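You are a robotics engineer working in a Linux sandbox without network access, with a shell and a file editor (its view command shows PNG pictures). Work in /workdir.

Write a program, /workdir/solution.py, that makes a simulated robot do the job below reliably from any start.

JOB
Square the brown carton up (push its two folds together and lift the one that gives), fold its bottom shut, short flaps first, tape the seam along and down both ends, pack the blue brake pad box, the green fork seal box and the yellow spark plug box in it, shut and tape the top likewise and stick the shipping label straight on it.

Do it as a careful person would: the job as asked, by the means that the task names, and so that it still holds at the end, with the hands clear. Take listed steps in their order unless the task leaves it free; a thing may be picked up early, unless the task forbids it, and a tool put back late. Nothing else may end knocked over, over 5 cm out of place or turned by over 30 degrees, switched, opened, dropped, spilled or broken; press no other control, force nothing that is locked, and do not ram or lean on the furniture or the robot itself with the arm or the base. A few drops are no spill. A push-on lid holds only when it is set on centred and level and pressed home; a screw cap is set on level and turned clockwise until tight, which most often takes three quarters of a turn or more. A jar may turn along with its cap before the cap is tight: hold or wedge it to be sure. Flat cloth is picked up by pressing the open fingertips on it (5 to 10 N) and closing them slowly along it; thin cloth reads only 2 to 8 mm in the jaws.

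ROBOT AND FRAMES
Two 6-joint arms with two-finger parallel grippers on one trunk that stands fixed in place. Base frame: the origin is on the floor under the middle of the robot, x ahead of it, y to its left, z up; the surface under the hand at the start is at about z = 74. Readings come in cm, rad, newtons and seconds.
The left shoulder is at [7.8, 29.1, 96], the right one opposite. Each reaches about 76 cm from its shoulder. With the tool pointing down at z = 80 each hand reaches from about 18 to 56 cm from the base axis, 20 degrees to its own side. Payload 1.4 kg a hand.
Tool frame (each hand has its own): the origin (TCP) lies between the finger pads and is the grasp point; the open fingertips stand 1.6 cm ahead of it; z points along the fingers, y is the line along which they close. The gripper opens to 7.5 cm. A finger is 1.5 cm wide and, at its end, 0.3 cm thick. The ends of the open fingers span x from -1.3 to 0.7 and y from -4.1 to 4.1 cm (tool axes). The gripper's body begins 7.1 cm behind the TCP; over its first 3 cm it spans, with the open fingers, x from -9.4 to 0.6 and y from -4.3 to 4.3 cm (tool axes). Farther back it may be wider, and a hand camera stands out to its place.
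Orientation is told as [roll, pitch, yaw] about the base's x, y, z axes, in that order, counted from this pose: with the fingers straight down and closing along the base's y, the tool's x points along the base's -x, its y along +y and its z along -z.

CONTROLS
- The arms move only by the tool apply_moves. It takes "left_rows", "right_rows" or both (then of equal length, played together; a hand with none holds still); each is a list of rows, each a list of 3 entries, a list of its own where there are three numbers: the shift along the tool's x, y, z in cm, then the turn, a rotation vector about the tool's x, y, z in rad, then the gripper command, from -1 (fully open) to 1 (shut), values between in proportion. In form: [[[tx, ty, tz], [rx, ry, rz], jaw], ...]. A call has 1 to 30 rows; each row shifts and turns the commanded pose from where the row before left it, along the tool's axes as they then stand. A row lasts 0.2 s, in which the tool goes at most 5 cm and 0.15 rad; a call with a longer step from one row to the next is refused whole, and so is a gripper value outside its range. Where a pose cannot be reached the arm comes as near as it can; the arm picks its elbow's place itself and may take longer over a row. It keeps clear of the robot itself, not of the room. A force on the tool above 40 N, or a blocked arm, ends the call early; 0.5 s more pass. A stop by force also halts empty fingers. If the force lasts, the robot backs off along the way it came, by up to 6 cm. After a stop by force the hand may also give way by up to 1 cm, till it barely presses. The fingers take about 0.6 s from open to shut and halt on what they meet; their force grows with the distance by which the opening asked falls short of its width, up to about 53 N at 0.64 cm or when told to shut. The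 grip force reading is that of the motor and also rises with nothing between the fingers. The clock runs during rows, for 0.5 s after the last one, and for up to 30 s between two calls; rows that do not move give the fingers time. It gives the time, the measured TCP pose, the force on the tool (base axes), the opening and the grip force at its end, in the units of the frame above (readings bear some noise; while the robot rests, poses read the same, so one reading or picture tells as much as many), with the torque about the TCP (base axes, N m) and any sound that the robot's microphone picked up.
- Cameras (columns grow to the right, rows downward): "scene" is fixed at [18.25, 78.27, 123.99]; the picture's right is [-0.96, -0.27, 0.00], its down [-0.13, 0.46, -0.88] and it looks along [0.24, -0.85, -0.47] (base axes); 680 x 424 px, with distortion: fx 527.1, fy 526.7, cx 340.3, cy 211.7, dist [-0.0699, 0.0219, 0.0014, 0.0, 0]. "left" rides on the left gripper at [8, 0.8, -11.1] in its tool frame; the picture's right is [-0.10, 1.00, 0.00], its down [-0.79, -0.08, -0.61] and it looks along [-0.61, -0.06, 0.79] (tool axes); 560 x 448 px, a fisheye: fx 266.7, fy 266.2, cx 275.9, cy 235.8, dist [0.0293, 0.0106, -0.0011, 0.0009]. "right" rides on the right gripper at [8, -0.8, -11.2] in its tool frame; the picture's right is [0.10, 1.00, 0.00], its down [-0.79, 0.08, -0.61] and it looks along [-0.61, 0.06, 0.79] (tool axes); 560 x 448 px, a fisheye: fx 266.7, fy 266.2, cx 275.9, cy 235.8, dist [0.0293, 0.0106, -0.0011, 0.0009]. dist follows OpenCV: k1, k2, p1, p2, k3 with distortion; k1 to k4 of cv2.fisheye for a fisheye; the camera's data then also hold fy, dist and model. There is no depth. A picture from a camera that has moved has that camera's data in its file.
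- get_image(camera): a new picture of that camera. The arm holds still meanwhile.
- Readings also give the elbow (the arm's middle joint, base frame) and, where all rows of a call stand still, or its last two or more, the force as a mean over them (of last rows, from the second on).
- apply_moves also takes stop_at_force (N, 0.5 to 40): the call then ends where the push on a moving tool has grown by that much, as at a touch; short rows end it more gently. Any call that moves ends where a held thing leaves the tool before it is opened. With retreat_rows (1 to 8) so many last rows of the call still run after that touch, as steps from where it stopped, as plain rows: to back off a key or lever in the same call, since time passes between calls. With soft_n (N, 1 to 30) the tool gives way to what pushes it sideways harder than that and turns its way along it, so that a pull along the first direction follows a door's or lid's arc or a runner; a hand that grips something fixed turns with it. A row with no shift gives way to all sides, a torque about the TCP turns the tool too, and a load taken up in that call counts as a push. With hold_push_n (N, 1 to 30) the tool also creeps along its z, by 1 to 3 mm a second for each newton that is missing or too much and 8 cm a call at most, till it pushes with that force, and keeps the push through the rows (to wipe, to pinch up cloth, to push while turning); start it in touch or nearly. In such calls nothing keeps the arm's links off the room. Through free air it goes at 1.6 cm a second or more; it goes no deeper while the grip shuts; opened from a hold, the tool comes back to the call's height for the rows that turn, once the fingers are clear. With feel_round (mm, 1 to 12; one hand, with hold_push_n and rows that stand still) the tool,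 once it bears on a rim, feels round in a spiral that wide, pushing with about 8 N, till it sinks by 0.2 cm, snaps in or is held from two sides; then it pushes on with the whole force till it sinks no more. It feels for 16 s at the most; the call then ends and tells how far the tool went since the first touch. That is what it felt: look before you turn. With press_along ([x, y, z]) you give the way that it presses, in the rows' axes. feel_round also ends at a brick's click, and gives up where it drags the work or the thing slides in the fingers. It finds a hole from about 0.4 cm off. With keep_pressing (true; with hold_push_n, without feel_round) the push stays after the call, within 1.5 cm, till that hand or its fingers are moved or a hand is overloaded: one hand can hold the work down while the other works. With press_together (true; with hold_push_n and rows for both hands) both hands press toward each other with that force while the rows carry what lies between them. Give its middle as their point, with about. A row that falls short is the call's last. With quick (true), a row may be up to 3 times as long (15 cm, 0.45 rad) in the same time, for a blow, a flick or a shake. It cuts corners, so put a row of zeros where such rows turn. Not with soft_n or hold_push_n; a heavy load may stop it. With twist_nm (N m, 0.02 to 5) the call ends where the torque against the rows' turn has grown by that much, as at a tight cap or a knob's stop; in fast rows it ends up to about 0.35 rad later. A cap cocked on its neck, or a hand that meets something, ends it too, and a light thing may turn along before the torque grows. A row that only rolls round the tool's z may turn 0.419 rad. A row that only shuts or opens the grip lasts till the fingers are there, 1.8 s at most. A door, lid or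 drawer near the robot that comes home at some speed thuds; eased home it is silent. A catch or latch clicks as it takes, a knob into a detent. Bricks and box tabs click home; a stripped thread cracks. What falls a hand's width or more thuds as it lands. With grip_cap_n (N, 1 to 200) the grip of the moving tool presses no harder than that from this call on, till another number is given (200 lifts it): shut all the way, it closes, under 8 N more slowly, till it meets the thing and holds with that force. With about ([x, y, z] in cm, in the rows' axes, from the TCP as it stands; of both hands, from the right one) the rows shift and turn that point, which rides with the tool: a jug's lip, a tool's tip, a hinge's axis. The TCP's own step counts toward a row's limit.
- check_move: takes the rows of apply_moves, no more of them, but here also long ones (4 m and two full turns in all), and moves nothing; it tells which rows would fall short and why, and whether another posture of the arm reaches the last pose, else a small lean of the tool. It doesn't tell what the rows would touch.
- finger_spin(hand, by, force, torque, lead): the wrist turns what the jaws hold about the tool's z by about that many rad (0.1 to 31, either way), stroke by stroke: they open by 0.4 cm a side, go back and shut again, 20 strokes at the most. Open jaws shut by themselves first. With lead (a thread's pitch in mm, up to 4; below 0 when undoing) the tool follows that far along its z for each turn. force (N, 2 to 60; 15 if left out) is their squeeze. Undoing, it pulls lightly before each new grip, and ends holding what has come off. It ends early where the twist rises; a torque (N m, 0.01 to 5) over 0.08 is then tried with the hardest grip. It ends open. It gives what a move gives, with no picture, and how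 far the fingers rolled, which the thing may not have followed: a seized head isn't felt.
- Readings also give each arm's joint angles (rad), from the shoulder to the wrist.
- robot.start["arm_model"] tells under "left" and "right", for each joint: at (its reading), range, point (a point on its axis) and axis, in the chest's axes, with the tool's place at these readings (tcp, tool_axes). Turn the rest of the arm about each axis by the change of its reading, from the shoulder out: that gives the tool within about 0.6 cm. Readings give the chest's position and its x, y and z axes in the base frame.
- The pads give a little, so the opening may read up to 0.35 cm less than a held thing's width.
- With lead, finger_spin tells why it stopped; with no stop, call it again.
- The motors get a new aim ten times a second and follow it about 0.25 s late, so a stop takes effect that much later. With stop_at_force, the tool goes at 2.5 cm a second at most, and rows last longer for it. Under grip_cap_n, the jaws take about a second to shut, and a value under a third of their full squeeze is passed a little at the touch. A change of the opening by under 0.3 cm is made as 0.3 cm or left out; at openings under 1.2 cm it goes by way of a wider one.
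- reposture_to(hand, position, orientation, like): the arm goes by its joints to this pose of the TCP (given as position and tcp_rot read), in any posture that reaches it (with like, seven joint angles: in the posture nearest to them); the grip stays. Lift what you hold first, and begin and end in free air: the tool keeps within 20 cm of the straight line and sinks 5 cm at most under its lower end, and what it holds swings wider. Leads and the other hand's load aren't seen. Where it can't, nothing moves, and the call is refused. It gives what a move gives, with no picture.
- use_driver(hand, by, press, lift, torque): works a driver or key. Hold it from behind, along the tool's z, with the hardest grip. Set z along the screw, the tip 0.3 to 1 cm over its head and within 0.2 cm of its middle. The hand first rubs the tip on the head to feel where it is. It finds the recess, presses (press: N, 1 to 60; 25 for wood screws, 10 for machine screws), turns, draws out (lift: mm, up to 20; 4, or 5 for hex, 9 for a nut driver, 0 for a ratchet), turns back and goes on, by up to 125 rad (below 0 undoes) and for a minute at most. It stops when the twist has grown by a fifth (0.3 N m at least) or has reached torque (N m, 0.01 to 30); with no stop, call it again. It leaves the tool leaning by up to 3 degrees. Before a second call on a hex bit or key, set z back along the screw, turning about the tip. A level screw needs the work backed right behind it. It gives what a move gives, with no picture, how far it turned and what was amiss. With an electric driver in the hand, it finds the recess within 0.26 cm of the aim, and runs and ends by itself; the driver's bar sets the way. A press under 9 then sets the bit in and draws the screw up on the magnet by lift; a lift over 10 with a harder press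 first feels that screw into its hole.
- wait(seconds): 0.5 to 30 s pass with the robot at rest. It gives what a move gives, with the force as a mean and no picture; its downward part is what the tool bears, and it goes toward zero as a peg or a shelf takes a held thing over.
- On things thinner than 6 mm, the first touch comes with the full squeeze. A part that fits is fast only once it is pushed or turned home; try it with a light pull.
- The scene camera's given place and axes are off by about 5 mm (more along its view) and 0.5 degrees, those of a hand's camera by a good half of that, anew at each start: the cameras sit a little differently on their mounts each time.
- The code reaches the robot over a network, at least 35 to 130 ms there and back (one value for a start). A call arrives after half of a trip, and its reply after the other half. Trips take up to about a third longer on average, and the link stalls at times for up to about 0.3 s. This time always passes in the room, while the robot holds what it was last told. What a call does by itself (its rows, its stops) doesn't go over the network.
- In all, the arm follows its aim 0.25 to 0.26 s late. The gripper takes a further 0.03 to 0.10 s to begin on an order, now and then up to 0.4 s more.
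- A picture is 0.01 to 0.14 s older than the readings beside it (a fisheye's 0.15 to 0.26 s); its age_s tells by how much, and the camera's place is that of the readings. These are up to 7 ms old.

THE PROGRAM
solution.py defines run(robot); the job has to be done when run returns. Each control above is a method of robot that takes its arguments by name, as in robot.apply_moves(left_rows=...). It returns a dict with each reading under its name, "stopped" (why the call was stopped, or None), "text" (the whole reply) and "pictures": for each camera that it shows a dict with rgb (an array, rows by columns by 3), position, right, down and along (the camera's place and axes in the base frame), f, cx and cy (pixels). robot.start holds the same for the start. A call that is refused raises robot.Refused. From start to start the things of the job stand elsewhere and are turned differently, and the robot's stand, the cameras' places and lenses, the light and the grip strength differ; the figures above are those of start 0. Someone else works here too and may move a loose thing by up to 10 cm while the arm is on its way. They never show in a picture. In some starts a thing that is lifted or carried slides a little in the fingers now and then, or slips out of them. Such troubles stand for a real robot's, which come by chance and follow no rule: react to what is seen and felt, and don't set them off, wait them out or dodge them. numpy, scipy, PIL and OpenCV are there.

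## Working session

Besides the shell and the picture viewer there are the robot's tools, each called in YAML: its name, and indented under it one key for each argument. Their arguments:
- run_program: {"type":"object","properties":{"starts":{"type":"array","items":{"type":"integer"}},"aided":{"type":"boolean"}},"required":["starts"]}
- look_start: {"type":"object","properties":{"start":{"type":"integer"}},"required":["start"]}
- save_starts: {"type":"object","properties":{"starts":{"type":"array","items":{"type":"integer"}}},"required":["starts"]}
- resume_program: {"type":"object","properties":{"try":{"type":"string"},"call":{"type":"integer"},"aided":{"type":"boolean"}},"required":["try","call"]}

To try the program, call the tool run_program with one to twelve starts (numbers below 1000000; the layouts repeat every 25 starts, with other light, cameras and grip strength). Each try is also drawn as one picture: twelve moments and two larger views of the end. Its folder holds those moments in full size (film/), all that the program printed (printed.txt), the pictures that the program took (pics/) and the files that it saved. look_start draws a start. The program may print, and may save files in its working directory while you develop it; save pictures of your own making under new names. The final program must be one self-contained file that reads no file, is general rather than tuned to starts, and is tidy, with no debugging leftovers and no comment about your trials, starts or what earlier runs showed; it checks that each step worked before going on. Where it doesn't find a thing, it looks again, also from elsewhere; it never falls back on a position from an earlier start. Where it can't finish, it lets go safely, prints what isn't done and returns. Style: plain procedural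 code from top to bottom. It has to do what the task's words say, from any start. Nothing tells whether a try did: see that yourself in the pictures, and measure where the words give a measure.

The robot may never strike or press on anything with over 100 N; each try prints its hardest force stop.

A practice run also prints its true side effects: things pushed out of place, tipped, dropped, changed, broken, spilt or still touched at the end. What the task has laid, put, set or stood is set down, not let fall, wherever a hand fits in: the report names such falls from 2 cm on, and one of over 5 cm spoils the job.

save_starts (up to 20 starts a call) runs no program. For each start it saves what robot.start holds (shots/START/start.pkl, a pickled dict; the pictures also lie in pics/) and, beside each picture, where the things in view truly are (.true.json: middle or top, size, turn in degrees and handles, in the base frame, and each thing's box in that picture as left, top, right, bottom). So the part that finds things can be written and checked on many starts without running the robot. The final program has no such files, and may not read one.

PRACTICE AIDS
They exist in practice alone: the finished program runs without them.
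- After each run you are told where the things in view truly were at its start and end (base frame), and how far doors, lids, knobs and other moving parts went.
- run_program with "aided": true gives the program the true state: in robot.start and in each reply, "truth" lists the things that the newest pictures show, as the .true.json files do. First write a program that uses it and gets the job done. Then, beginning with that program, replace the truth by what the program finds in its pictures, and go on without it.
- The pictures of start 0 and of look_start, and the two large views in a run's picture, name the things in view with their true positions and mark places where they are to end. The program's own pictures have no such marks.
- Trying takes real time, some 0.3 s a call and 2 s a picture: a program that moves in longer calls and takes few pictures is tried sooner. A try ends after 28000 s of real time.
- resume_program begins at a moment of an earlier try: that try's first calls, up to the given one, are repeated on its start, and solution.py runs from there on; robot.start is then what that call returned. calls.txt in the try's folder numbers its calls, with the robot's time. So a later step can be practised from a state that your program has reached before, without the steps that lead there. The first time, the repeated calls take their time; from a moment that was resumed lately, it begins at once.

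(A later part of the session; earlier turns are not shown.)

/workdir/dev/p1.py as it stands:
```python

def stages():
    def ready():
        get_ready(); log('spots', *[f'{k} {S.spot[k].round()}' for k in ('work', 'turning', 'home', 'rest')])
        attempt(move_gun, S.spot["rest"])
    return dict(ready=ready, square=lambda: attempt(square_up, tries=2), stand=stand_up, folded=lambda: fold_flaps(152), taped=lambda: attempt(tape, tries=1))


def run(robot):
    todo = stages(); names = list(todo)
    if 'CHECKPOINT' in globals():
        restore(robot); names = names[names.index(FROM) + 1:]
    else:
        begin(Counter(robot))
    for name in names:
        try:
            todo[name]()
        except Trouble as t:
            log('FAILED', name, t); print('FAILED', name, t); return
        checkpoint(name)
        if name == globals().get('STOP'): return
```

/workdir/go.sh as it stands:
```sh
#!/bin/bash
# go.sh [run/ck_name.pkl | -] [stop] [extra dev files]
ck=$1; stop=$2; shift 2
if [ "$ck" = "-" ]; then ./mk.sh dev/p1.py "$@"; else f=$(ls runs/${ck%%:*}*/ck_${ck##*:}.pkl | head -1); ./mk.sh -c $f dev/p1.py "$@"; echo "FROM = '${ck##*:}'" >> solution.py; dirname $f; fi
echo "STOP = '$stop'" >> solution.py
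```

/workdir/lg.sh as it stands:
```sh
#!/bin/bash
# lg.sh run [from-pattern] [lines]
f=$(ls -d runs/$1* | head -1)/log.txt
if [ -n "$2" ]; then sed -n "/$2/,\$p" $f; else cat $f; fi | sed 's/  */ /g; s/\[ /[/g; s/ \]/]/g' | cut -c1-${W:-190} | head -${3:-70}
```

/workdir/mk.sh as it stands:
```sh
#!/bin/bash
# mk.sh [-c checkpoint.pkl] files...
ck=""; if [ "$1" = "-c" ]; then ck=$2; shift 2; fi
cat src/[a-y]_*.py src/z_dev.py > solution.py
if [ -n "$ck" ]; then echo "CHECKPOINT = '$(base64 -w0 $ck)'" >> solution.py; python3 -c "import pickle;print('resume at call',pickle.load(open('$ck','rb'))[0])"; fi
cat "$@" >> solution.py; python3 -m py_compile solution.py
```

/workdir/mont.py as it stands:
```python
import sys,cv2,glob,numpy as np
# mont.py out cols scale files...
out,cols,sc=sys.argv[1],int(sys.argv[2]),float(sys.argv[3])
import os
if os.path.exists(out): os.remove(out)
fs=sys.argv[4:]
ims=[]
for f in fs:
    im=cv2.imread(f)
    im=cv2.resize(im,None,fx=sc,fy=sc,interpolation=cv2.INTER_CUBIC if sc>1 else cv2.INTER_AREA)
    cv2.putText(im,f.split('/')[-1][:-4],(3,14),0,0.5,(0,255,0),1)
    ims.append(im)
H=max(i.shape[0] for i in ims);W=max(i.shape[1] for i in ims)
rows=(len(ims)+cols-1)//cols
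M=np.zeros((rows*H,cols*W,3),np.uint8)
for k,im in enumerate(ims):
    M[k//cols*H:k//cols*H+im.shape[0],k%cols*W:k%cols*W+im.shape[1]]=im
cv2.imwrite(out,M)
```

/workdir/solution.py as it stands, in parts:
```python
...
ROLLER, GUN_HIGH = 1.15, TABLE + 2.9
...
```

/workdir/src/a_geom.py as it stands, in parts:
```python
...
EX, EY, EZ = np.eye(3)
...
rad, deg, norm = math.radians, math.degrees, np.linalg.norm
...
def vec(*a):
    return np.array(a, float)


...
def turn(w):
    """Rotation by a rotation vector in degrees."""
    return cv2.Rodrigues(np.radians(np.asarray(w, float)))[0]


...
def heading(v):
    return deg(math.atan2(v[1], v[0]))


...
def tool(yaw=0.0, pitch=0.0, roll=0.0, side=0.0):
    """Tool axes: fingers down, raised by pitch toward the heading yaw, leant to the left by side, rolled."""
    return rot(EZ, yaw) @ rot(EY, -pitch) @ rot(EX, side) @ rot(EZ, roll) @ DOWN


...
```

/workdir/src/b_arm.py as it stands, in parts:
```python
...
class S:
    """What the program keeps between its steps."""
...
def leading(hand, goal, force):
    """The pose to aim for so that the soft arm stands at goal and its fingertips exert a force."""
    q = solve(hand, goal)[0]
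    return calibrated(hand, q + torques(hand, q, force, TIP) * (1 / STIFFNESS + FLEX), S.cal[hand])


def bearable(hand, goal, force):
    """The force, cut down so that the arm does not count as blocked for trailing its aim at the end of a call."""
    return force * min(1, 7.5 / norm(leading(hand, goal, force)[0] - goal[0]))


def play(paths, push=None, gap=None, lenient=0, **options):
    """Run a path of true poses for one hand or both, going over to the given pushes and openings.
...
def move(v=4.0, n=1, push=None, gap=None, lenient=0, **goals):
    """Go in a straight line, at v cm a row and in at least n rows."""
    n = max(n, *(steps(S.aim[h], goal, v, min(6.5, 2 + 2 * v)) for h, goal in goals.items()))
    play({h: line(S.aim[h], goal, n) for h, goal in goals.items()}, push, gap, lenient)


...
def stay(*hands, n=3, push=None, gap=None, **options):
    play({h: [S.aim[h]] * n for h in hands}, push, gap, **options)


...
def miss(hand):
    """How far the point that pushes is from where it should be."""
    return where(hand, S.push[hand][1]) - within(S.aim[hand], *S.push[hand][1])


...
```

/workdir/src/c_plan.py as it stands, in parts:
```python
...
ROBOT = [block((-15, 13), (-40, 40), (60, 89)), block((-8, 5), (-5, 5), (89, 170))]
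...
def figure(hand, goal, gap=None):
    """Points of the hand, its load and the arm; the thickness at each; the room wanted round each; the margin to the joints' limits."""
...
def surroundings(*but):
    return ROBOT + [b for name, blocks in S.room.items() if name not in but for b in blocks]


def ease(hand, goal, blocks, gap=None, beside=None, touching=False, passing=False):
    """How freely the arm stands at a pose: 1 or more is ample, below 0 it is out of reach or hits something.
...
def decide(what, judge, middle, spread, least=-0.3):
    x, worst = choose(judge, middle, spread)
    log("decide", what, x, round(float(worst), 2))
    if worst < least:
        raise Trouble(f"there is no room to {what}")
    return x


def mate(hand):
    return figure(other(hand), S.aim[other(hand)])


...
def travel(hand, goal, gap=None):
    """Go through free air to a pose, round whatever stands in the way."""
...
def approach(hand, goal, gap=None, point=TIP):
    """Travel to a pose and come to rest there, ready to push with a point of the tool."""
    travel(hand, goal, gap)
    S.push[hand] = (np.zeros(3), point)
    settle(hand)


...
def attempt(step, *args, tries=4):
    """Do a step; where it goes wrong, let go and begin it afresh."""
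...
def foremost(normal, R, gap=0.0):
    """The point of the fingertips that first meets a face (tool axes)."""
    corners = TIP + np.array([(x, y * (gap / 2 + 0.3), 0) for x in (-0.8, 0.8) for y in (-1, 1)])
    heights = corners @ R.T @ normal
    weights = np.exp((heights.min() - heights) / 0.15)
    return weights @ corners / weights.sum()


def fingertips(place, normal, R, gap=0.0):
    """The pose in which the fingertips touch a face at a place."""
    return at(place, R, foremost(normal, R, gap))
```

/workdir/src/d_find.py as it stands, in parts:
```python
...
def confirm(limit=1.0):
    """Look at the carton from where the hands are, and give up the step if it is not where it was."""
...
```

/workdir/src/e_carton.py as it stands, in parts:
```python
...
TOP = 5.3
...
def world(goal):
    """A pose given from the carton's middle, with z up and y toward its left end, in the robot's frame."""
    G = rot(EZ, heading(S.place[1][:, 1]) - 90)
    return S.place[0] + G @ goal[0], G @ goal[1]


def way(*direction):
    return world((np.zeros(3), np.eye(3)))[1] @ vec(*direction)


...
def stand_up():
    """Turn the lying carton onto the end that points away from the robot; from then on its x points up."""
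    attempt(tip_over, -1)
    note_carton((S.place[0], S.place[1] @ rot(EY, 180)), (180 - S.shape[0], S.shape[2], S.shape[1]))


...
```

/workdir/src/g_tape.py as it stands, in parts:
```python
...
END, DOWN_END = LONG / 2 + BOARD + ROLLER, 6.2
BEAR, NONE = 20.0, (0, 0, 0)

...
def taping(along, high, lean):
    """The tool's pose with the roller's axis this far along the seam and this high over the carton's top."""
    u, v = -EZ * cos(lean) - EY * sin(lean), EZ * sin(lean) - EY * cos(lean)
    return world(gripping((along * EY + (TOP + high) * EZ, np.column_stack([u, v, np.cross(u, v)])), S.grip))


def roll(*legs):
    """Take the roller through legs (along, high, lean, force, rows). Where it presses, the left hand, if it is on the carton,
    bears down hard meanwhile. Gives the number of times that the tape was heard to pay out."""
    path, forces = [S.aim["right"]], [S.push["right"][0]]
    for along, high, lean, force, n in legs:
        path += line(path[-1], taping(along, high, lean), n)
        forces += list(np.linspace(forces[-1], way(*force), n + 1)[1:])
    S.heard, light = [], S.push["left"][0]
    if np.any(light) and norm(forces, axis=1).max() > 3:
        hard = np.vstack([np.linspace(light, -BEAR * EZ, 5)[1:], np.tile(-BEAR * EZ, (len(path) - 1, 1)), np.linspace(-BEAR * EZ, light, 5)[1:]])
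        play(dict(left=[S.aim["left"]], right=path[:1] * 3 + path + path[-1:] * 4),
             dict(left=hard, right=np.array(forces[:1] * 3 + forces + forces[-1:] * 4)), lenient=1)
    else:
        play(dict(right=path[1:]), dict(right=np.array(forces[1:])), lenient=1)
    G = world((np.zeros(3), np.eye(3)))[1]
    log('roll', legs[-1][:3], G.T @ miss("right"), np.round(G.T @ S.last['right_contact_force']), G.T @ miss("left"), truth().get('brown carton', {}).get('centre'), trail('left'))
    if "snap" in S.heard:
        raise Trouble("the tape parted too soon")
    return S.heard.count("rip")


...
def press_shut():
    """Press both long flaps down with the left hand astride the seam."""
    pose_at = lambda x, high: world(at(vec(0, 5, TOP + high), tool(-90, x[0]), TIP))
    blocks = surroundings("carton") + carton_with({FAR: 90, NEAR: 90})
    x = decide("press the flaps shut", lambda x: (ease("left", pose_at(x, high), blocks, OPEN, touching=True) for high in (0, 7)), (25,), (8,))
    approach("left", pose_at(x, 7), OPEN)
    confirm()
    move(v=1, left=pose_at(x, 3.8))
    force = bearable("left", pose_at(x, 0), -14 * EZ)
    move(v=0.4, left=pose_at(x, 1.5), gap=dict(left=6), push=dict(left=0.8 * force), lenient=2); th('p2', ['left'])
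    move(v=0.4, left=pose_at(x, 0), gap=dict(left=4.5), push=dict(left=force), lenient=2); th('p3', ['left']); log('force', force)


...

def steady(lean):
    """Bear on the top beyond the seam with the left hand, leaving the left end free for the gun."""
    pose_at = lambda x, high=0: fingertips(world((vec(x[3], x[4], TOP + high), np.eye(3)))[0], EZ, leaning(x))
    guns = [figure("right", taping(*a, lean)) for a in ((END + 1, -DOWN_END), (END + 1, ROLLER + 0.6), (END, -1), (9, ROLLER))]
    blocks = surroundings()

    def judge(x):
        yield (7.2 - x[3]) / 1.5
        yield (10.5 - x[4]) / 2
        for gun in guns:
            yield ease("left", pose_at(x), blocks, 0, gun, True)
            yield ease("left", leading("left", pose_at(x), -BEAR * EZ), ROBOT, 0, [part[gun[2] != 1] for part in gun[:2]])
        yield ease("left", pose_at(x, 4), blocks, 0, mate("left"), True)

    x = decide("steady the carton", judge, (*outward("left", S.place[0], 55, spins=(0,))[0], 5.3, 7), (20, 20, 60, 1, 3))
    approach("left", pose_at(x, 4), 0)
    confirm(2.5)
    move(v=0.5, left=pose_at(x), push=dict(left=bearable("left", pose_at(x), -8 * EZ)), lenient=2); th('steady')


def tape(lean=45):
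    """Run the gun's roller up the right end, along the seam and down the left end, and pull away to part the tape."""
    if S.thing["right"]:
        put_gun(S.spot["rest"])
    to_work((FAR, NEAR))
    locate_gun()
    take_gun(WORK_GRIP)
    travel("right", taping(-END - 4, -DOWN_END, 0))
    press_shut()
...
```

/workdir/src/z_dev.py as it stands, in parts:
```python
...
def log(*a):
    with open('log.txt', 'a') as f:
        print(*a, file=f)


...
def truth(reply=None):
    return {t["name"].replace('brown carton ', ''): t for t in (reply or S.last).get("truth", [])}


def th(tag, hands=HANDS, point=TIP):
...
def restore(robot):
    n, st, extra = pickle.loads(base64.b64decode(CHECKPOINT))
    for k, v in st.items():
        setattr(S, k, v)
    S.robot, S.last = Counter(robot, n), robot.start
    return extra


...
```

resume_program:
  try: "079_start1"
  call: 416
  aided: true

```text
start 1: the program ran to its end; ended at 768 s after 4 calls; force stops 0; side effects: pc carton back bottom is still touched; pc gun is still touched; pc carton does not stay where it was left; picture: runs/080_start1/film.png
truly, at the start (base frame, cm): brown carton middle [48.0, -12.0, 74.2], turned -90.0 degrees; blue brake pad box middle [46.6, 25.2, 75.8], turned -9.0 degrees; brown carton inside top [43.5, -12.0, 81.8], turned -90.0 degrees; green fork seal box middle [43.9, 10.5, 75.7], turned -10.0 degrees; yellow spark plug box middle [45.8, 17.7, 75.7], turned -8.0 degrees; shipping label middle [59.9, 13.0, 81.5], turned -90.0 degrees; brown carton left bottom flap middle [39.5, -8.5, 74.8], turned to 0.0 degrees (shut 90.0, open 0.0); brown carton front bottom flap middle [39.1, -12.0, 74.2], turned to 0.0 degrees (shut 90.0, open 0.0); brown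 carton left wall middle [48.0, -8.5, 74.8], turned to 2.0 degrees (shut 90.0, open 0.0); brown carton back bottom flap middle [39.1, -27.0, 75.1], turned to 0.0 degrees (shut 90.0, open 0.0); brown carton right bottom flap middle [39.5, -30.5, 74.4], turned to -0.0 degrees (shut 90.0, open 0.0); brown carton back wall middle [48.0, -27.0, 75.1], turned to 178.0 degrees (shut 90.0, open 0.0); brown carton left top flap middle [56.5, -8.5, 74.8], turned to 0.0 degrees (shut 90.0, open 0.0); brown carton front top flap middle [56.9, -12.0, 74.2], turned to 0.0 degrees (shut 90.0, open 0.0); brown carton right wall middle [48.0, -30.5, 74.4], turned to 2.0 degrees (shut 90.0, open 0.0); brown carton back top flap middle [56.9, -27.0, 75.1], turned to 0.0 degrees (shut 90.0, open 0.0)
truly, at the end (base frame, cm): brown carton middle [40.5, -24.2, 88.4], turned -54.0 degrees; blue brake pad box middle [46.6, 25.2, 75.8], turned -9.0 degrees; brown carton inside top [46.7, -20.4, 93.5], turned -54.0 degrees; green fork seal box middle [43.9, 10.5, 75.7], turned -10.0 degrees; yellow spark plug box middle [45.8, 17.7, 75.7], turned -8.0 degrees; shipping label middle [59.9, 13.0, 81.5], turned -90.0 degrees; brown carton left bottom flap middle [42.4, -14.7, 94.2], turned to 94.1 degrees (shut 90.0, open 0.0); red tape gun middle [35.2, -4.7, 99.2], turned -53.0 degrees; brown carton left wall middle [40.3, -10.9, 90.3], turned to 88.3 degrees (shut 90.0, open 0.0); brown carton back bottom flap middle [50.1, -18.6, 94.4], turned to 90.4 degrees (shut 90.0, open 0.0); brown carton back wall middle [53.2, -15.7, 89.7], turned to 91.7 degrees (shut 90.0, open 0.0); brown carton front bottom flap middle [43.5, -22.7, 93.7], turned to 90.4 degrees (shut 90.0, open 0.0); brown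 carton left top flap middle [40.4, -9.7, 81.9], turned to -0.0 degrees (shut 90.0, open 0.0); brown carton back top flap middle [53.3, -14.4, 80.9], turned to 0.3 degrees (shut 90.0, open 0.0); brown carton right bottom flap middle [51.2, -26.5, 92.7], turned to 93.3 degrees (shut 90.0, open 0.0); brown carton front top flap middle [40.6, -22.9, 79.6], turned to 0.9 degrees (shut 90.0, open 0.0)
truly, parts that move: brown carton left bottom flap turns from 90 (shut) to 0 (open) degrees: 0 at the start, 0 to 94.2 on the way, 94.1 at the end; brown carton front bottom flap turns from 90 (shut) to 0 (open) degrees: 0 at the start, 0 to 90.5 on the way, 90.4 at the end; brown carton left wall turns from 90 (shut) to 0 (open) degrees: 2 at the start, 2 to 88.5 on the way, 88.3 at the end; brown carton back bottom flap turns from 90 (shut) to 0 (open) degrees: 0 at the start, 0 to 90.5 on the way, 90.4 at the end; brown carton right bottom flap turns from 90 (shut) to 0 (open) degrees: -0 at the start, -0 to 93.3 on the way, 93.3 at the end; brown carton back wall turns from 90 (shut) to 0 (open) degrees: 178 at the start, 91.5 to 178 on the way, 91.7 at the end; brown carton left top flap turns from 90 (shut) to 0 (open) degrees: 0 at the start, 0 to 0 on the way, -0 at the end; brown carton front top flap turns from 90 (shut) to 0 (open) degrees: 0 at the start, 0 to 1 on the way, 0.9 at the end
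```

```bash
cd /workdir && W=260 ./lg.sh 080; python3 mont.py /tmp/m.png 3 1 runs/080*/p_l.png runs/080*/p_s.png runs/080*/p_r.png
```

```text
now #399 [40.5, -24.2, 88.4] -54.0 85 bb=90 fb=90 lb=94 rb=93 ft=1 lw=88 L[46.3 -10.5 96.2] e[0. 0. -0.] F[-1 0 -3] g0.0 d0.0/0 R[33.4 -0.7 101.4] e[-0. 0. -0.] F[-2 -3 -5] g2.2 d0.0/0
```

View /tmp/m.png

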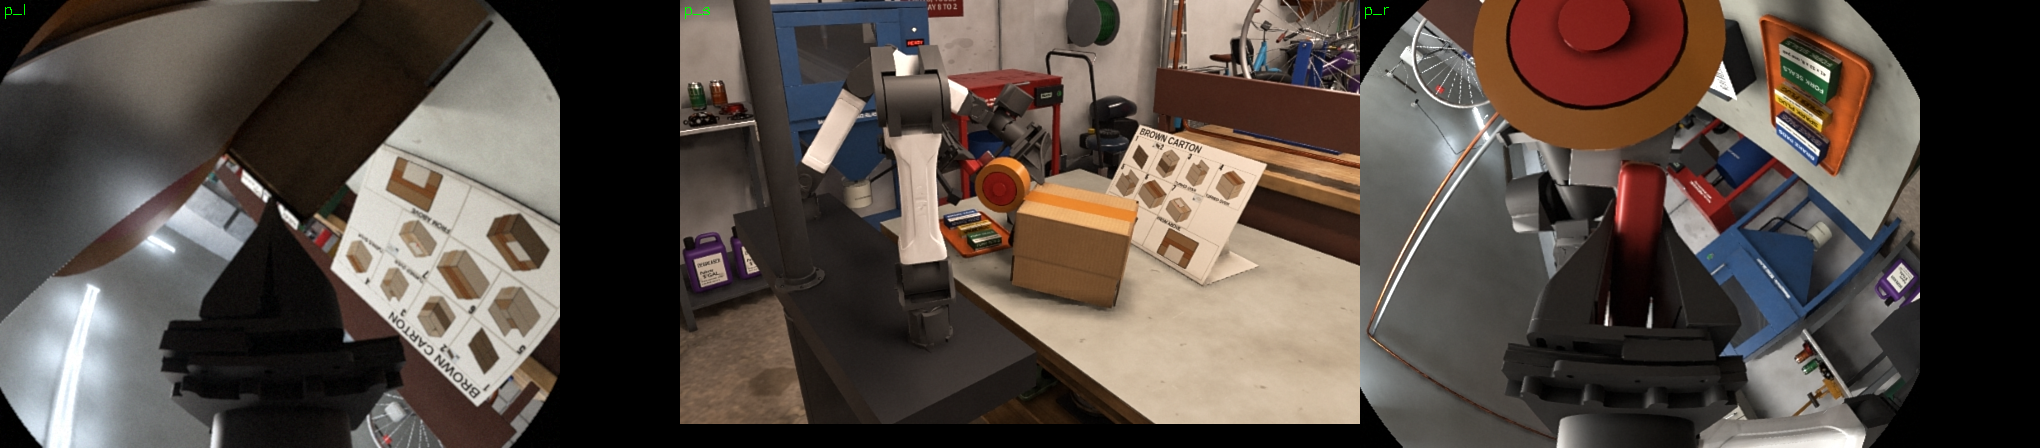

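```bash
cd /workdir && cat > dev/e38.py <<'E'

def run(robot):
    restore(robot)
    roll((4, ROLLER + 11, 10, NONE, 8)) if 0 else move(v=1, right=taping(4, ROLLER + 11, 10), push=dict(right=np.zeros(3)))
    travel('right', taping(-9, ROLLER + 3, 0))
    def trial(gap, pitch, rl, N, yaw=-95):
        R = tool(yaw, pitch, rl)
        at_ = lambda high: fingertips(world((vec(5.2, 7.5, TOP + high), np.eye(3)))[0], EZ, R, gap)
        try:
            approach('left', at_(3), gap, foremost(EZ, R, gap))
        except Trouble as t:
            return log(gap, pitch, rl, t)
        light = bearable('left', at_(0), -8 * EZ)
        move(v=0.5, left=at_(0), push=dict(left=light), lenient=2)
        m0 = miss('left')
        hard = np.vstack([np.linspace(light, -N * EZ, 5)[1:], np.tile(-N * EZ, (12, 1)), np.linspace(-N * EZ, light, 5)[1:]])
        play(dict(left=[S.aim['left']] * len(hard)), dict(left=hard), lenient=1)
        m1 = miss('left')
        stay('left', push=dict(left=np.zeros(3)))
        move(v=1, left=at_(2.5))
        c = truth().get('brown carton', {})
        log('gap', gap, 'pitch', pitch, 'roll', rl, 'N', N, m0, m1, c.get('centre'), c.get('tilt'))
        if c.get('tilt', 90) < 89.5 or c.get('centre', [0, 0, 0])[2] > 86.7:
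            move(v=1, left=at_(0))
            move(v=1, right=taping(-2, ROLLER + 2, 0)); move(v=1, right=taping(-2, ROLLER, 0), push=dict(right=-8 * EZ))
            move(v=1, left=at_(3), push=dict(left=3 * EZ)); stay('left', push=dict(left=np.zeros(3)))
            move(v=1, right=taping(-2, ROLLER + 2, 0), push=dict(right=np.zeros(3))); move(v=1, right=taping(-9, ROLLER + 3, 0))
            c = truth().get('brown carton', {}); log('  freed?', c.get('centre'), c.get('tilt'))
            if c.get('tilt', 90) < 89.5: raise SystemExit
    for a in ((3, 46, 0, 20), (3, 46, 0, 26), (3, 67, 0, 20), (3, 67, 0, 26), (3, 84, 0, 20), (3, 84, 0, 26), (0, 70, -90, 20), (0, 70, -90, 26), (0, 70, 90, 20), (0, 70, 90, 26), (0, 67, 34, 8), (0, 67, 34, 14), (0, 67, 34, 20), (0, 67, -34, 14), (0, 67, -34, 20)):
        trial(*a)
E
./go.sh 079:top taped dev/e38.py; python3 -c "
exec(open('src/a_geom.py').read())
R=turn((-66.75,-11.54,0))@tool(-33.71); z=R[:,2]; print(heading(z), deg(math.acos(-z[2])), R[2])"
```

```text
resume at call 399
runs/079_start1
-80.19143773192634 67.74019560054428 [-0.63727289 -0.67110993 -0.37880699]
```

resume_program:
  try: "079_start1"
  call: 399
  aided: true

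```text
start 1: the program ran to its end; ended at 892 s after 84 calls; force stops 0; side effects: pc gun is still touched; picture: runs/081_start1/film.png
truly, at the start (base frame, cm): brown carton middle [48.0, -12.0, 74.2], turned -90.0 degrees; blue brake pad box middle [46.6, 25.2, 75.8], turned -9.0 degrees; brown carton inside top [43.5, -12.0, 81.8], turned -90.0 degrees; green fork seal box middle [43.9, 10.5, 75.7], turned -10.0 degrees; yellow spark plug box middle [45.8, 17.7, 75.7], turned -8.0 degrees; shipping label middle [59.9, 13.0, 81.5], turned -90.0 degrees; brown carton left bottom flap middle [39.5, -8.5, 74.8], turned to 0.0 degrees (shut 90.0, open 0.0); brown carton front bottom flap middle [39.1, -12.0, 74.2], turned to 0.0 degrees (shut 90.0, open 0.0); brown carton left wall middle [48.0, -8.5, 74.8], turned to 2.0 degrees (shut 90.0, open 0.0); brown carton back bottom flap middle [39.1, -27.0, 75.1], turned to 0.0 degrees (shut 90.0, open 0.0); brown carton right bottom flap middle [39.5, -30.5, 74.4], turned to -0.0 degrees (shut 90.0, open 0.0); brown carton back wall middle [48.0, -27.0, 75.1], turned to 178.0 degrees (shut 90.0, open 0.0); brown carton left top flap middle [56.5, -8.5, 74.8], turned to 0.0 degrees (shut 90.0, open 0.0); brown carton front top flap middle [56.9, -12.0, 74.2], turned to 0.0 degrees (shut 90.0, open 0.0); brown carton right wall middle [48.0, -30.5, 74.4], turned to 2.0 degrees (shut 90.0, open 0.0); brown carton back top flap middle [56.9, -27.0, 75.1], turned to 0.0 degrees (shut 90.0, open 0.0)
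truly, at the end (base frame, cm): brown carton middle [40.4, -25.6, 86.6], turned -54.0 degrees; blue brake pad box middle [46.6, 25.2, 75.8], turned -9.0 degrees; brown carton inside top [46.6, -21.1, 91.1], turned -54.0 degrees; green fork seal box middle [43.9, 10.5, 75.7], turned -10.0 degrees; yellow spark plug box middle [45.8, 17.7, 75.7], turned -8.0 degrees; shipping label middle [59.9, 13.0, 81.5], turned -90.0 degrees; red tape gun middle [52.6, -32.4, 106.4], turned 163.0 degrees; brown carton left bottom flap middle [42.4, -15.4, 91.1], turned to 94.1 degrees (shut 90.0, open 0.0); brown carton back bottom flap middle [50.0, -19.3, 91.7], turned to 90.3 degrees (shut 90.0, open 0.0); brown carton left wall middle [40.2, -12.2, 86.6], turned to 88.2 degrees (shut 90.0, open 0.0); brown carton back wall middle [53.1, -17.0, 86.6], turned to 91.8 degrees (shut 90.0, open 0.0); brown carton front bottom flap middle [43.5, -23.4, 91.7], turned to 90.3 degrees (shut 90.0, open 0.0); brown carton right bottom flap middle [51.1, -27.3, 91.1], turned to 93.2 degrees (shut 90.0, open 0.0); brown carton left top flap middle [40.2, -12.2, 78.2], turned to -0.0 degrees (shut 90.0, open 0.0); brown carton back top flap middle [53.1, -17.0, 77.8], turned to -0.1 degrees (shut 90.0, open 0.0); brown carton right wall middle [53.3, -30.4, 86.6], turned to 88.2 degrees (shut 90.0, open 0.0)
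truly, parts that move: brown carton left bottom flap turns from 90 (shut) to 0 (open) degrees: 0 at the start, 0 to 94.2 on the way, 94.1 at the end; brown carton front bottom flap turns from 90 (shut) to 0 (open) degrees: 0 at the start, 0 to 90.5 on the way, 90.3 at the end; brown carton left wall turns from 90 (shut) to 0 (open) degrees: 2 at the start, 2 to 88.5 on the way, 88.2 at the end; brown carton back bottom flap turns from 90 (shut) to 0 (open) degrees: 0 at the start, 0 to 90.5 on the way, 90.3 at the end; brown carton right bottom flap turns from 90 (shut) to 0 (open) degrees: -0 at the start, -0 to 93.3 on the way, 93.2 at the end; brown carton back wall turns from 90 (shut) to 0 (open) degrees: 178 at the start, 91.5 to 178 on the way, 91.8 at the end; brown carton left top flap turns from 90 (shut) to 0 (open) degrees: 0 at the start, 0 to 0 on the way, -0 at the end; brown carton front top flap turns from 90 (shut) to 0 (open) degrees: 0 at the start, 0 to 1.9 on the way, 1.4 at the end
```

```bash
cd /workdir && W=200 ./lg.sh 081
```

```text
 !! 400 ['0.8/1', '3.3/6'] heard: snap
REACH left [0.66 1.15 0.24 1.26 0.93 -0.85] [46.65 -11.69 96.44]
3 46 0 a place is out of the left hand's reach
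REACH left [0.66 1.15 0.24 1.26 0.93 -0.85] [46.65 -11.69 96.44]
3 46 0 a place is out of the left hand's reach
gap 3 pitch 67 roll 0 N 20 [0.03 -0.14 -0.05] [0.26 -0.29 -0.08] [40.3, -25.5, 86.6] 90
 !! 415 ['7.9/13', '4.6/11'] stopped in row 7 (left hand): the arm was blocked (hand on something outside); the commanded pose is now the measured one
gap 3 pitch 67 roll 0 N 26 [0.15 -0.17 -0.02] [0.19 -0.39 -0.17] [40.3, -25.5, 86.6] 90
gap 3 pitch 84 roll 0 N 20 [-0.59 0.25 -0.08] [-0.6 0.24 -0.16] [40.3, -25.5, 86.6] 90
 !! 430 ['6.4/14', '6.2/15'] stopped in row 6 (left hand): the arm was blocked (hand on something outside); the commanded pose is now the measured one
gap 3 pitch 84 roll 0 N 26 [-0.37 0.22 -0.07] [0.15 -0.3 -0.19] [40.3, -25.5, 86.6] 90
REACH left [0.58 0.62 1.68 -0.05 0.6 -2.16] [46.91 -11.04 95.72]
0 70 -90 a place is out of the left hand's reach
REACH left [0.58 0.62 1.68 -0.05 0.6 -2.16] [46.91 -11.04 95.72]
0 70 -90 a place is out of the left hand's reach
gap 0 pitch 70 roll 90 N 20 [-0.14 0.08 -0.16] [-0.15 0.08 -0.19] [40.3, -25.5, 86.6] 90
 !! 445 ['5.7/9', '7.5/18'] stopped in row 6 (left hand): the arm was blocked (hand on something outside); the commanded pose is now the measured one
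gap 0 pitch 70 roll 90 N 26 [-0.39 0.25 -0.14] [-0.43 0.16 -0.27] [40.3, -25.6, 86.6] 90
gap 0 pitch 67 roll 34 N 8 [-0.79 0.46 -0.1] [-0.79 0.44 -0.1] [40.3, -25.7, 86.6] 90
gap 0 pitch 67 roll 34 N 14 [-0.8 0.48 -0.1] [-0.81 0.47 -0.12] [40.3, -25.7, 86.6] 90
gap 0 pitch 67 roll 34 N 20 [-0.76 0.44 -0.09] [-0.87 0.31 -0.13] [40.3, -25.6, 86.6] 90
gap 0 pitch 67 roll -34 N 14 [-0.75 0.5 -0.08] [-0.82 0.38 -0.08] [40.4, -25.6, 86.6] 90
gap 0 pitch 67 roll -34 N 20 [-0.67 0.53 -0.06] [-0.73 0.48 -0.08] [40.4, -25.6, 86.6] 90
```

```bash
cd /workdir && python3 - <<'E'
s=open('dev/e38.py').read()
s=s.replace("def trial(gap, pitch, rl, N, yaw=-95):","def trial(gap, pitch, rl, N, side=(0, 0, 0), yaw=-80):")
s=s.replace("vec(5.2, 7.5, TOP + high)","vec(5.69, 8.47, TOP + high)")
s=s.replace("np.tile(-N * EZ, (12, 1))","np.linspace(-N * EZ, -N * EZ + way(*side), 6), np.linspace(-N * EZ + way(*side), -N * EZ - way(*side), 10), np.linspace(-N * EZ - way(*side), -N * EZ, 5)")
s=s.replace("'N', N,","'N', N, side,")
s=s[:s.index("    for a in (")]+"""    log(tool(-80, 67.7, 46)[2], tool(-80, 67.7, -46)[2])
    for a in ((0, 67.7, 46, 20), (0, 67.7, -46, 20), (0, 67.7, 46, 20, (0, 5, 0)), (0, 67.7, -46, 20, (0, 5, 0)), (0, 67.7, 46, 22, (5, 0, 0)), (0, 67.7, -46, 22, (5, 0, 0)), (3, 67, 0, 20, (0, 5, 0)), (3, 84, 0, 20, (0, 5, 0))):
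        trial(*a)
"""
open('dev/e38.py','w').write(s)
E
./go.sh 079:top taped dev/e38.py
```

```text
resume at call 399
runs/079_start1
```

resume_program:
  try: "079_start1"
  call: 399
  aided: true

```text
start 1: the program ran to its end; ended at 881 s after 56 calls; force stops 0; side effects: pc gun is still touched; picture: runs/082_start1/film.png
truly, at the start (base frame, cm): brown carton middle [48.0, -12.0, 74.2], turned -90.0 degrees; blue brake pad box middle [46.6, 25.2, 75.8], turned -9.0 degrees; brown carton inside top [43.5, -12.0, 81.8], turned -90.0 degrees; green fork seal box middle [43.9, 10.5, 75.7], turned -10.0 degrees; yellow spark plug box middle [45.8, 17.7, 75.7], turned -8.0 degrees; shipping label middle [59.9, 13.0, 81.5], turned -90.0 degrees; brown carton left bottom flap middle [39.5, -8.5, 74.8], turned to 0.0 degrees (shut 90.0, open 0.0); brown carton front bottom flap middle [39.1, -12.0, 74.2], turned to 0.0 degrees (shut 90.0, open 0.0); brown carton left wall middle [48.0, -8.5, 74.8], turned to 2.0 degrees (shut 90.0, open 0.0); brown carton back bottom flap middle [39.1, -27.0, 75.1], turned to 0.0 degrees (shut 90.0, open 0.0); brown carton right bottom flap middle [39.5, -30.5, 74.4], turned to -0.0 degrees (shut 90.0, open 0.0); brown carton back wall middle [48.0, -27.0, 75.1], turned to 178.0 degrees (shut 90.0, open 0.0); brown carton left top flap middle [56.5, -8.5, 74.8], turned to 0.0 degrees (shut 90.0, open 0.0); brown carton front top flap middle [56.9, -12.0, 74.2], turned to 0.0 degrees (shut 90.0, open 0.0); brown carton right wall middle [48.0, -30.5, 74.4], turned to 2.0 degrees (shut 90.0, open 0.0); brown carton back top flap middle [56.9, -27.0, 75.1], turned to 0.0 degrees (shut 90.0, open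 0.0)
truly, at the end (base frame, cm): brown carton middle [41.5, -23.4, 86.6], turned -50.0 degrees; blue brake pad box middle [46.6, 25.2, 75.8], turned -9.0 degrees; brown carton inside top [47.4, -18.6, 91.1], turned -50.0 degrees; green fork seal box middle [43.9, 10.5, 75.7], turned -10.0 degrees; yellow spark plug box middle [45.8, 17.7, 75.7], turned -8.0 degrees; shipping label middle [59.9, 13.0, 81.5], turned -90.0 degrees; brown carton left bottom flap middle [42.8, -13.1, 91.1], turned to 93.6 degrees (shut 90.0, open 0.0); red tape gun middle [55.3, -32.5, 110.5], turned 35.0 degrees; brown carton back bottom flap middle [50.7, -16.4, 91.7], turned to 90.4 degrees (shut 90.0, open 0.0); brown carton left wall middle [40.5, -10.1, 86.6], turned to 88.3 degrees (shut 90.0, open 0.0); brown carton back wall middle [53.6, -14.0, 86.6], turned to 91.7 degrees (shut 90.0, open 0.0); brown carton front bottom flap middle [44.5, -21.0, 91.7], turned to 90.3 degrees (shut 90.0, open 0.0); brown carton right bottom flap middle [52.4, -24.3, 91.1], turned to 93.0 degrees (shut 90.0, open 0.0); brown carton left top flap middle [40.5, -10.1, 78.1], turned to -0.0 degrees (shut 90.0, open 0.0); brown carton back top flap middle [53.3, -14.3, 77.8], turned to 7.2 degrees (shut 90.0, open 0.0); brown carton right wall middle [54.7, -27.3, 86.6], turned to 88.3 degrees (shut 90.0, open 0.0)
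truly, parts that move: brown carton left bottom flap turns from 90 (shut) to 0 (open) degrees: 0 at the start, 0 to 94.2 on the way, 93.6 at the end; brown carton front bottom flap turns from 90 (shut) to 0 (open) degrees: 0 at the start, 0 to 90.5 on the way, 90.3 at the end; brown carton left wall turns from 90 (shut) to 0 (open) degrees: 2 at the start, 2 to 88.3 on the way, 88.3 at the end; brown carton back bottom flap turns from 90 (shut) to 0 (open) degrees: 0 at the start, 0 to 90.5 on the way, 90.4 at the end; brown carton right bottom flap turns from 90 (shut) to 0 (open) degrees: -0 at the start, -0 to 93.3 on the way, 93 at the end; brown carton back wall turns from 90 (shut) to 0 (open) degrees: 178 at the start, 91.7 to 178 on the way, 91.7 at the end; brown carton left top flap turns from 90 (shut) to 0 (open) degrees: 0 at the start, 0 to 0 on the way, -0 at the end; brown carton front top flap turns from 90 (shut) to 0 (open) degrees: 0 at the start, 0 to 5.5 on the way, 0.5 at the end
```

```bash
cd /workdir && W=200 ./lg.sh 082
```

```text
 !! 400 ['0.8/1', '3.3/6'] heard: snap
[-0.64 -0.67 -0.38] [-0.64 0.67 -0.38]
gap 0 pitch 67.7 roll 46 N 20 (0, 0, 0) [-0.49 0.41 -0.19] [-0.55 0.34 -0.21] [40.3, -25.5, 86.6] 90
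gap 0 pitch 67.7 roll -46 N 20 (0, 0, 0) [-0.18 0.05 -0.1] [-0.16 -0. -0.13] [40.3, -25.5, 86.6] 90
gap 0 pitch 67.7 roll 46 N 20 (0, 5, 0) [-0.74 0.36 -0.18] [-0.84 0.24 -0.31] [41.1, -25.2, 87.7] 89
 !! 422 ['1.3/1', '1.4/2'] heard: rip
 freed? [40.7, -24.7, 86.6] 90
gap 0 pitch 67.7 roll -46 N 20 (0, 5, 0) [-0.32 0.13 -0.13] [-0.29 0.09 -0.15] [40.7, -24.7, 86.6] 90
gap 0 pitch 67.7 roll 46 N 22 (5, 0, 0) [-0.75 0.3 -0.22] [-0.25 0.58 -0.33] [41.3, -23.5, 86.7] 90
 !! 443 ['7.8/14', '2.8/7'] heard: snap
gap 0 pitch 67.7 roll -46 N 22 (5, 0, 0) [-0.29 0.09 -0.14] [0.25 0.5 -0.23] [41.5, -23.4, 86.6] 90
gap 3 pitch 67 roll 0 N 20 (0, 5, 0) [-0.01 -0.06 -0.07] [0.39 -0.11 -0.27] [41.5, -23.5, 86.6] 90
gap 3 pitch 84 roll 0 N 20 (0, 5, 0) [-0.32 0.11 -0.09] [0.25 0.04 -0.15] [41.5, -23.4, 86.6] 90
```

```bash
cd /workdir && python3 - <<'E'
s=open('src/g_tape.py').read()
old=s[s.index("def steady("):s.index("def tape(")]
new='''def steady(lean):
    """Bear on the top beyond the seam with the flanks of the left fingers, leaving the left end free for the gun."""
    pose_at = lambda x, high=0: fingertips(world((vec(x[2], x[3], TOP + high), np.eye(3)))[0], EZ, tool(x[0], x[1]), 2.5)
    guns = [figure("right", taping(*a, lean)) for a in ((END + 1, -DOWN_END), (END + 1, ROLLER + 0.6), (END, -1), (9, ROLLER))]
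    blocks = surroundings()

    def judge(x):
        yield (6.4 - x[2]) / 0.8
        yield (9.5 - x[3]) / 2
        yield (x[1] - 62) / 10
        for gun in guns:
            yield ease("left", pose_at(x), blocks, 2.5, gun, True)
            yield ease("left", leading("left", pose_at(x), -BEAR * EZ), ROBOT, 2.5, [part[gun[2] != 1] for part in gun[:2]])
        yield ease("left", pose_at(x, 4), blocks, 2.5, mate("left"), True)

    x = decide("steady the carton", judge, (heading(way(0, -1, 0)) - 35, 76, 5.3, 7), (20, 8, 1, 3))
    approach("left", pose_at(x, 4), 2.5)
    confirm(2.5)
    move(v=0.5, left=pose_at(x), push=dict(left=bearable("left", pose_at(x), -9 * EZ)), lenient=2); th('steady')


'''
s=s.replace(old,new)
s=s.replace("""        hard = np.vstack([np.linspace(light, -BEAR * EZ, 5)[1:], np.tile(-BEAR * EZ, (len(path) - 1, 1)), np.linspace(-BEAR * EZ, light, 5)[1:]])
""","""        hard = light * np.interp(range(len(path) + 7), (-1, 3, len(path) + 2, len(path) + 6), (1, BEAR, BEAR, 1))[:, None]
""")
s=s.replace("BEAR, NONE = 20.0, (0, 0, 0)","BEAR, NONE = 2.4, (0, 0, 0)")
s=s.replace("""leading("left", pose_at(x), -BEAR * EZ)""","""leading("left", pose_at(x), -8 * BEAR * EZ)""")
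s=s.replace("""force = bearable("left", pose_at(x, 0), -14 * EZ)""","""force = bearable("left", pose_at(x, 0), -9 * EZ)""")
open('src/g_tape.py','w').write(s)
E
./go.sh 069:folded taped
```

```text
resume at call 353
runs/069_start1
```

resume_program:
  try: "069_start1"
  call: 353
  aided: true

```text
start 1: the program ran to its end; ended at 807 s after 79 calls; force stops 0; side effects: none; picture: runs/083_start1/film.png
truly, at the start (base frame, cm): brown carton middle [48.0, -12.0, 74.2], turned -90.0 degrees; blue brake pad box middle [46.6, 25.2, 75.8], turned -9.0 degrees; brown carton inside top [43.5, -12.0, 81.8], turned -90.0 degrees; green fork seal box middle [43.9, 10.5, 75.7], turned -10.0 degrees; yellow spark plug box middle [45.8, 17.7, 75.7], turned -8.0 degrees; shipping label middle [59.9, 13.0, 81.5], turned -90.0 degrees; brown carton left bottom flap middle [39.5, -8.5, 74.8], turned to 0.0 degrees (shut 90.0, open 0.0); brown carton front bottom flap middle [39.1, -12.0, 74.2], turned to 0.0 degrees (shut 90.0, open 0.0); brown carton left wall middle [48.0, -8.5, 74.8], turned to 2.0 degrees (shut 90.0, open 0.0); brown carton back bottom flap middle [39.1, -27.0, 75.1], turned to 0.0 degrees (shut 90.0, open 0.0); brown carton right bottom flap middle [39.5, -30.5, 74.4], turned to -0.0 degrees (shut 90.0, open 0.0); brown carton back wall middle [48.0, -27.0, 75.1], turned to 178.0 degrees (shut 90.0, open 0.0); brown carton left top flap middle [56.5, -8.5, 74.8], turned to 0.0 degrees (shut 90.0, open 0.0); brown carton front top flap middle [56.9, -12.0, 74.2], turned to 0.0 degrees (shut 90.0, open 0.0); brown carton right wall middle [48.0, -30.5, 74.4], turned to 2.0 degrees (shut 90.0, open 0.0); brown carton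 back top flap middle [56.9, -27.0, 75.1], turned to 0.0 degrees (shut 90.0, open 0.0)
truly, at the end (base frame, cm): brown carton middle [40.4, -25.4, 86.6], turned -55.0 degrees; blue brake pad box middle [46.6, 25.2, 75.8], turned -9.0 degrees; brown carton inside top [46.7, -20.9, 91.1], turned -55.0 degrees; green fork seal box middle [43.9, 10.5, 75.7], turned -10.0 degrees; yellow spark plug box middle [45.8, 17.7, 75.7], turned -8.0 degrees; shipping label middle [59.9, 13.0, 81.5], turned -90.0 degrees; brown carton left bottom flap middle [42.5, -15.1, 91.0], turned to 94.2 degrees (shut 90.0, open 0.0); brown carton front bottom flap middle [43.6, -23.2, 91.7], turned to 90.4 degrees (shut 90.0, open 0.0); brown carton left wall middle [40.3, -11.9, 86.6], turned to 88.6 degrees (shut 90.0, open 0.0); brown carton right bottom flap middle [51.1, -27.0, 91.1], turned to 93.3 degrees (shut 90.0, open 0.0); brown carton back bottom flap middle [50.1, -19.0, 91.7], turned to 90.4 degrees (shut 90.0, open 0.0); brown carton left top flap middle [40.3, -11.9, 78.2], turned to -0.0 degrees (shut 90.0, open 0.0); brown carton right wall middle [53.3, -30.2, 86.6], turned to 88.6 degrees (shut 90.0, open 0.0); brown carton back wall middle [53.2, -16.8, 86.6], turned to 91.4 degrees (shut 90.0, open 0.0); brown carton front top flap middle [40.5, -25.4, 77.8], turned to 0.6 degrees (shut 90.0, open 0.0); brown carton right top flap middle [53.3, -30.2, 78.2], turned to -0.0 degrees (shut 90.0, open 0.0)
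truly, parts that move: brown carton left bottom flap turns from 90 (shut) to 0 (open) degrees: 0 at the start, 0 to 94.2 on the way, 94.2 at the end; brown carton front bottom flap turns from 90 (shut) to 0 (open) degrees: 0 at the start, 0 to 90.5 on the way, 90.4 at the end; brown carton left wall turns from 90 (shut) to 0 (open) degrees: 2 at the start, 2 to 88.7 on the way, 88.6 at the end; brown carton back bottom flap turns from 90 (shut) to 0 (open) degrees: 0 at the start, 0 to 90.5 on the way, 90.4 at the end; brown carton right bottom flap turns from 90 (shut) to 0 (open) degrees: -0 at the start, -0 to 93.3 on the way, 93.3 at the end; brown carton back wall turns from 90 (shut) to 0 (open) degrees: 178 at the start, 91.3 to 178 on the way, 91.4 at the end; brown carton left top flap turns from 90 (shut) to 0 (open) degrees: 0 at the start, 0 to 0 on the way, -0 at the end; brown carton front top flap turns from 90 (shut) to 0 (open) degrees: 0 at the start, 0 to 0.7 on the way, 0.6 at the end
```

```bash
cd /workdir && W=200 ./lg.sh 083 pressed
```

```text
checkpoint pressed call 385
roll (-13.3, -6.2, 0) [0.16 0.51 0.1] [3. -4. -1.] [0.19 -0.5 1.16] [40.4, -25.4, 86.6] 8.9/14
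 !! 390 ['8.3/14', '2.9/5'] heard: rip, rip
roll (-12.5, -1.2, 0) [-0.11 -0.12 0.34] [-2. 1. -8.] [0.31 -0.56 0.48] [40.4, -25.4, 86.6] 8.3/14
roll (-13.3, -1.2, 0) [-0.08 0.18 0.22] [-2. 4. -6.] [0.32 -0.58 0.5] [40.4, -25.4, 86.6] 8.4/14
end #391 [40.4, -25.4, 86.6] -55.0 90 bb=90 fb=90 lb=94 rb=93 bt=1 lw=89 L[44.3 -17.6 92.4] e[0.6 -0.3 0.5] F[-2 1 8] g4.5 d8.4/14
roll (-10, 1.95, 0) [0.05 0.34 0.19] [3. -4. -2.] [0.33 -0.58 0.5] [40.4, -25.4, 86.6] 8.4/14
 !! 394 ['8.4/14', '0.4/0'] heard: rip, rip, rip
roll (-2.5, 1.15, 0) [0.19 -1.44 0.02] [0. -3. 3.] [0.39 -0.67 0.48] [40.4, -25.4, 86.6] 8.4/14
 !! 398 ['0.7/1', '1.0/2'] heard: rip, rip, rip
roll (4, 1.15, 25) [0.12 0.27 0.07] [2. -1. 2.] [0.08 0.16 0.26] [40.4, -25.4, 86.6] 0.7/1
top #398 [40.4, -25.4, 86.6] -55.0 90 bb=90 fb=90 lb=94 rb=93 bt=1 lw=89 L[27.6 36.3 98.8] e[-0. 0.2 0.3] F[2 0 1] g4.5 d0.7/1 R[42.6 -12.6 112.3] e[-0.1 0.3 0.1] F[2 1 2] g2.2 d1.0/2
checkpoint top call 398
decide steady the carton [-96.33 76.11 5.56 6.19] 1.0
carton [0.01 -0.01 -0.83 90.12] [0.9 0.9 0.] [0.98 0.99] err [-0.1 -0.43 0.] spread 0.13 sq 88.6
steady #405 [40.4, -25.4, 86.6] -55.0 90 bb=90 fb=90 lb=94 rb=93 bt=1 lw=89 L[48. -13.7 92.7] e[0.2 -0.2 -0.] F[0 0 10] g2.5 d8.5/14 R[42.6 -12.6 112.3] e[-0.1 0.2 0.1] F[2 1 2] g2.2 d1.0/1
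grip [-0.02 -0.19] [0.81]
 !! 407 ['8.5/15', '3.2/5'] heard: rip, rip
roll (10.2, 1.8499999999999999, 45) [-0.03 0.2 -0.04] [-1. -1. -6.] [0.13 -0.48 -0.08] [40.4, -25.4, 86.6] 8.5/15
roll (13.3, 1.8499999999999999, 45) [0.17 0.41 0.01] [-2. -2. -7.] [0.11 -0.48 -0.07] [40.4, -25.4, 86.6] 8.5/15
roll (13.3, -1.2, 45) [0.01 0.41 0.22] [-0. -0. -3.] [0.1 -0.47 -0.07] [40.4, -25.4, 86.6] 8.5/15
 !! 413 ['8.5/15', '1.9/5'] heard: rip, rip
roll (12.5, -6.2, 45) [0.08 -0.09 0.22] [-0. 2. -2.] [0.08 -0.54 -0.05] [40.4, -25.4, 86.6] 8.5/15
roll (13.3, -6.2, 45) [-0.04 0.19 -0.02] [-3. -3. -5.] [0.05 -0.53 -0.04] [40.4, -25.4, 86.6] 8.5/15
end #414 [40.4, -25.4, 86.6] -55.0 90 bb=90 fb=90 lb=94 rb=93 bt=1 lw=89 L[48.1 -13.9 92.6] e[0.3 -0.4 -0.] F[-1 1 10] g2.5 d8.5/15 R[34. 0.1 101.9] e[-0.2 0. 0.] F[0 -4 -5] g2.2 d2.3/4
 !! 418 ['0.8/1', '1.9/4'] heard: snap
cut #418 [40.4, -25.4, 86.6] -55.0 90 bb=90 fb=90 lb=94 bt=1 lw=89 L[27.7 36.3 98.6] e[0.1 0.1 0.1] F[2 1 1] g2.5 d0.8/1 R[28.7 7.9 103.] e[-0.3 0.2 0.1] F[0 -4 -5] g2.2 d1.9/4
put #424 [40.4, -25.4, 86.6] -55.0 90 fb=90 rb=93 rw=89 R[37.2 -63.9 75.5] e[0.5 0. 0.5] F[-1 1 2] g2.2 d2.3/3
carton [0.04 0.1 0.76 90.7 94.36 89.66] [0.86 0.59 0.78] [0.98 0.96 0.99] err [-0.01 -0.4 0.] spread 0.07 sq 88.6
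checkpoint taped call 432
```

```bash
cd /workdir && ls runs/083*/pics | tail -8; python3 mont.py /tmp/m.png 3 1 $(ls runs/083*/pics/*.png | tail -3)
```

```text
458_right.json
458_right.png
483_scene.json
483_scene.png
484_left.json
484_left.png
485_right.json
485_right.png
```

View /tmp/m.png

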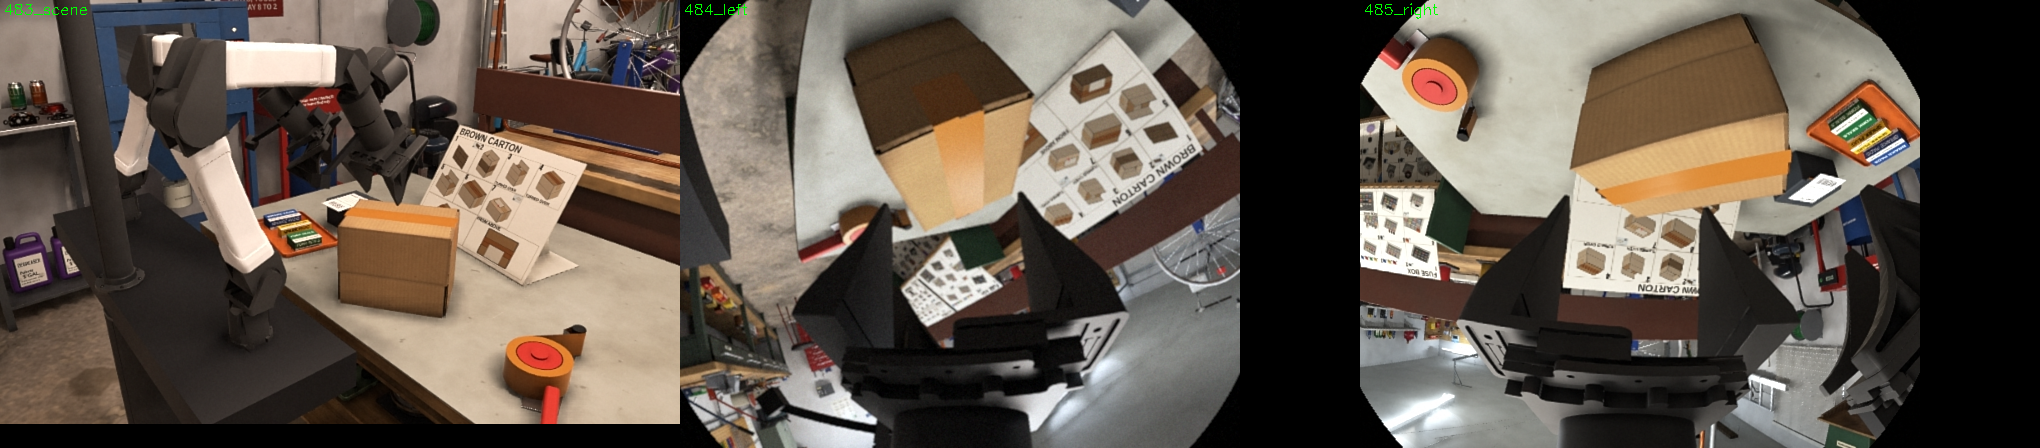

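```bash
cd /workdir && python3 - <<'E'
s=open('dev/p1.py').read()
s=s.replace("taped=lambda: attempt(tape, tries=1))","taped=lambda: attempt(tape, tries=1),\n                upright=lambda: (attempt(tip_over, 0), stand_up(), attempt(to_work)))")
open('dev/p1.py','w').write(s)
E
./go.sh 083:taped upright
```

```text
resume at call 432
runs/083_start1
```

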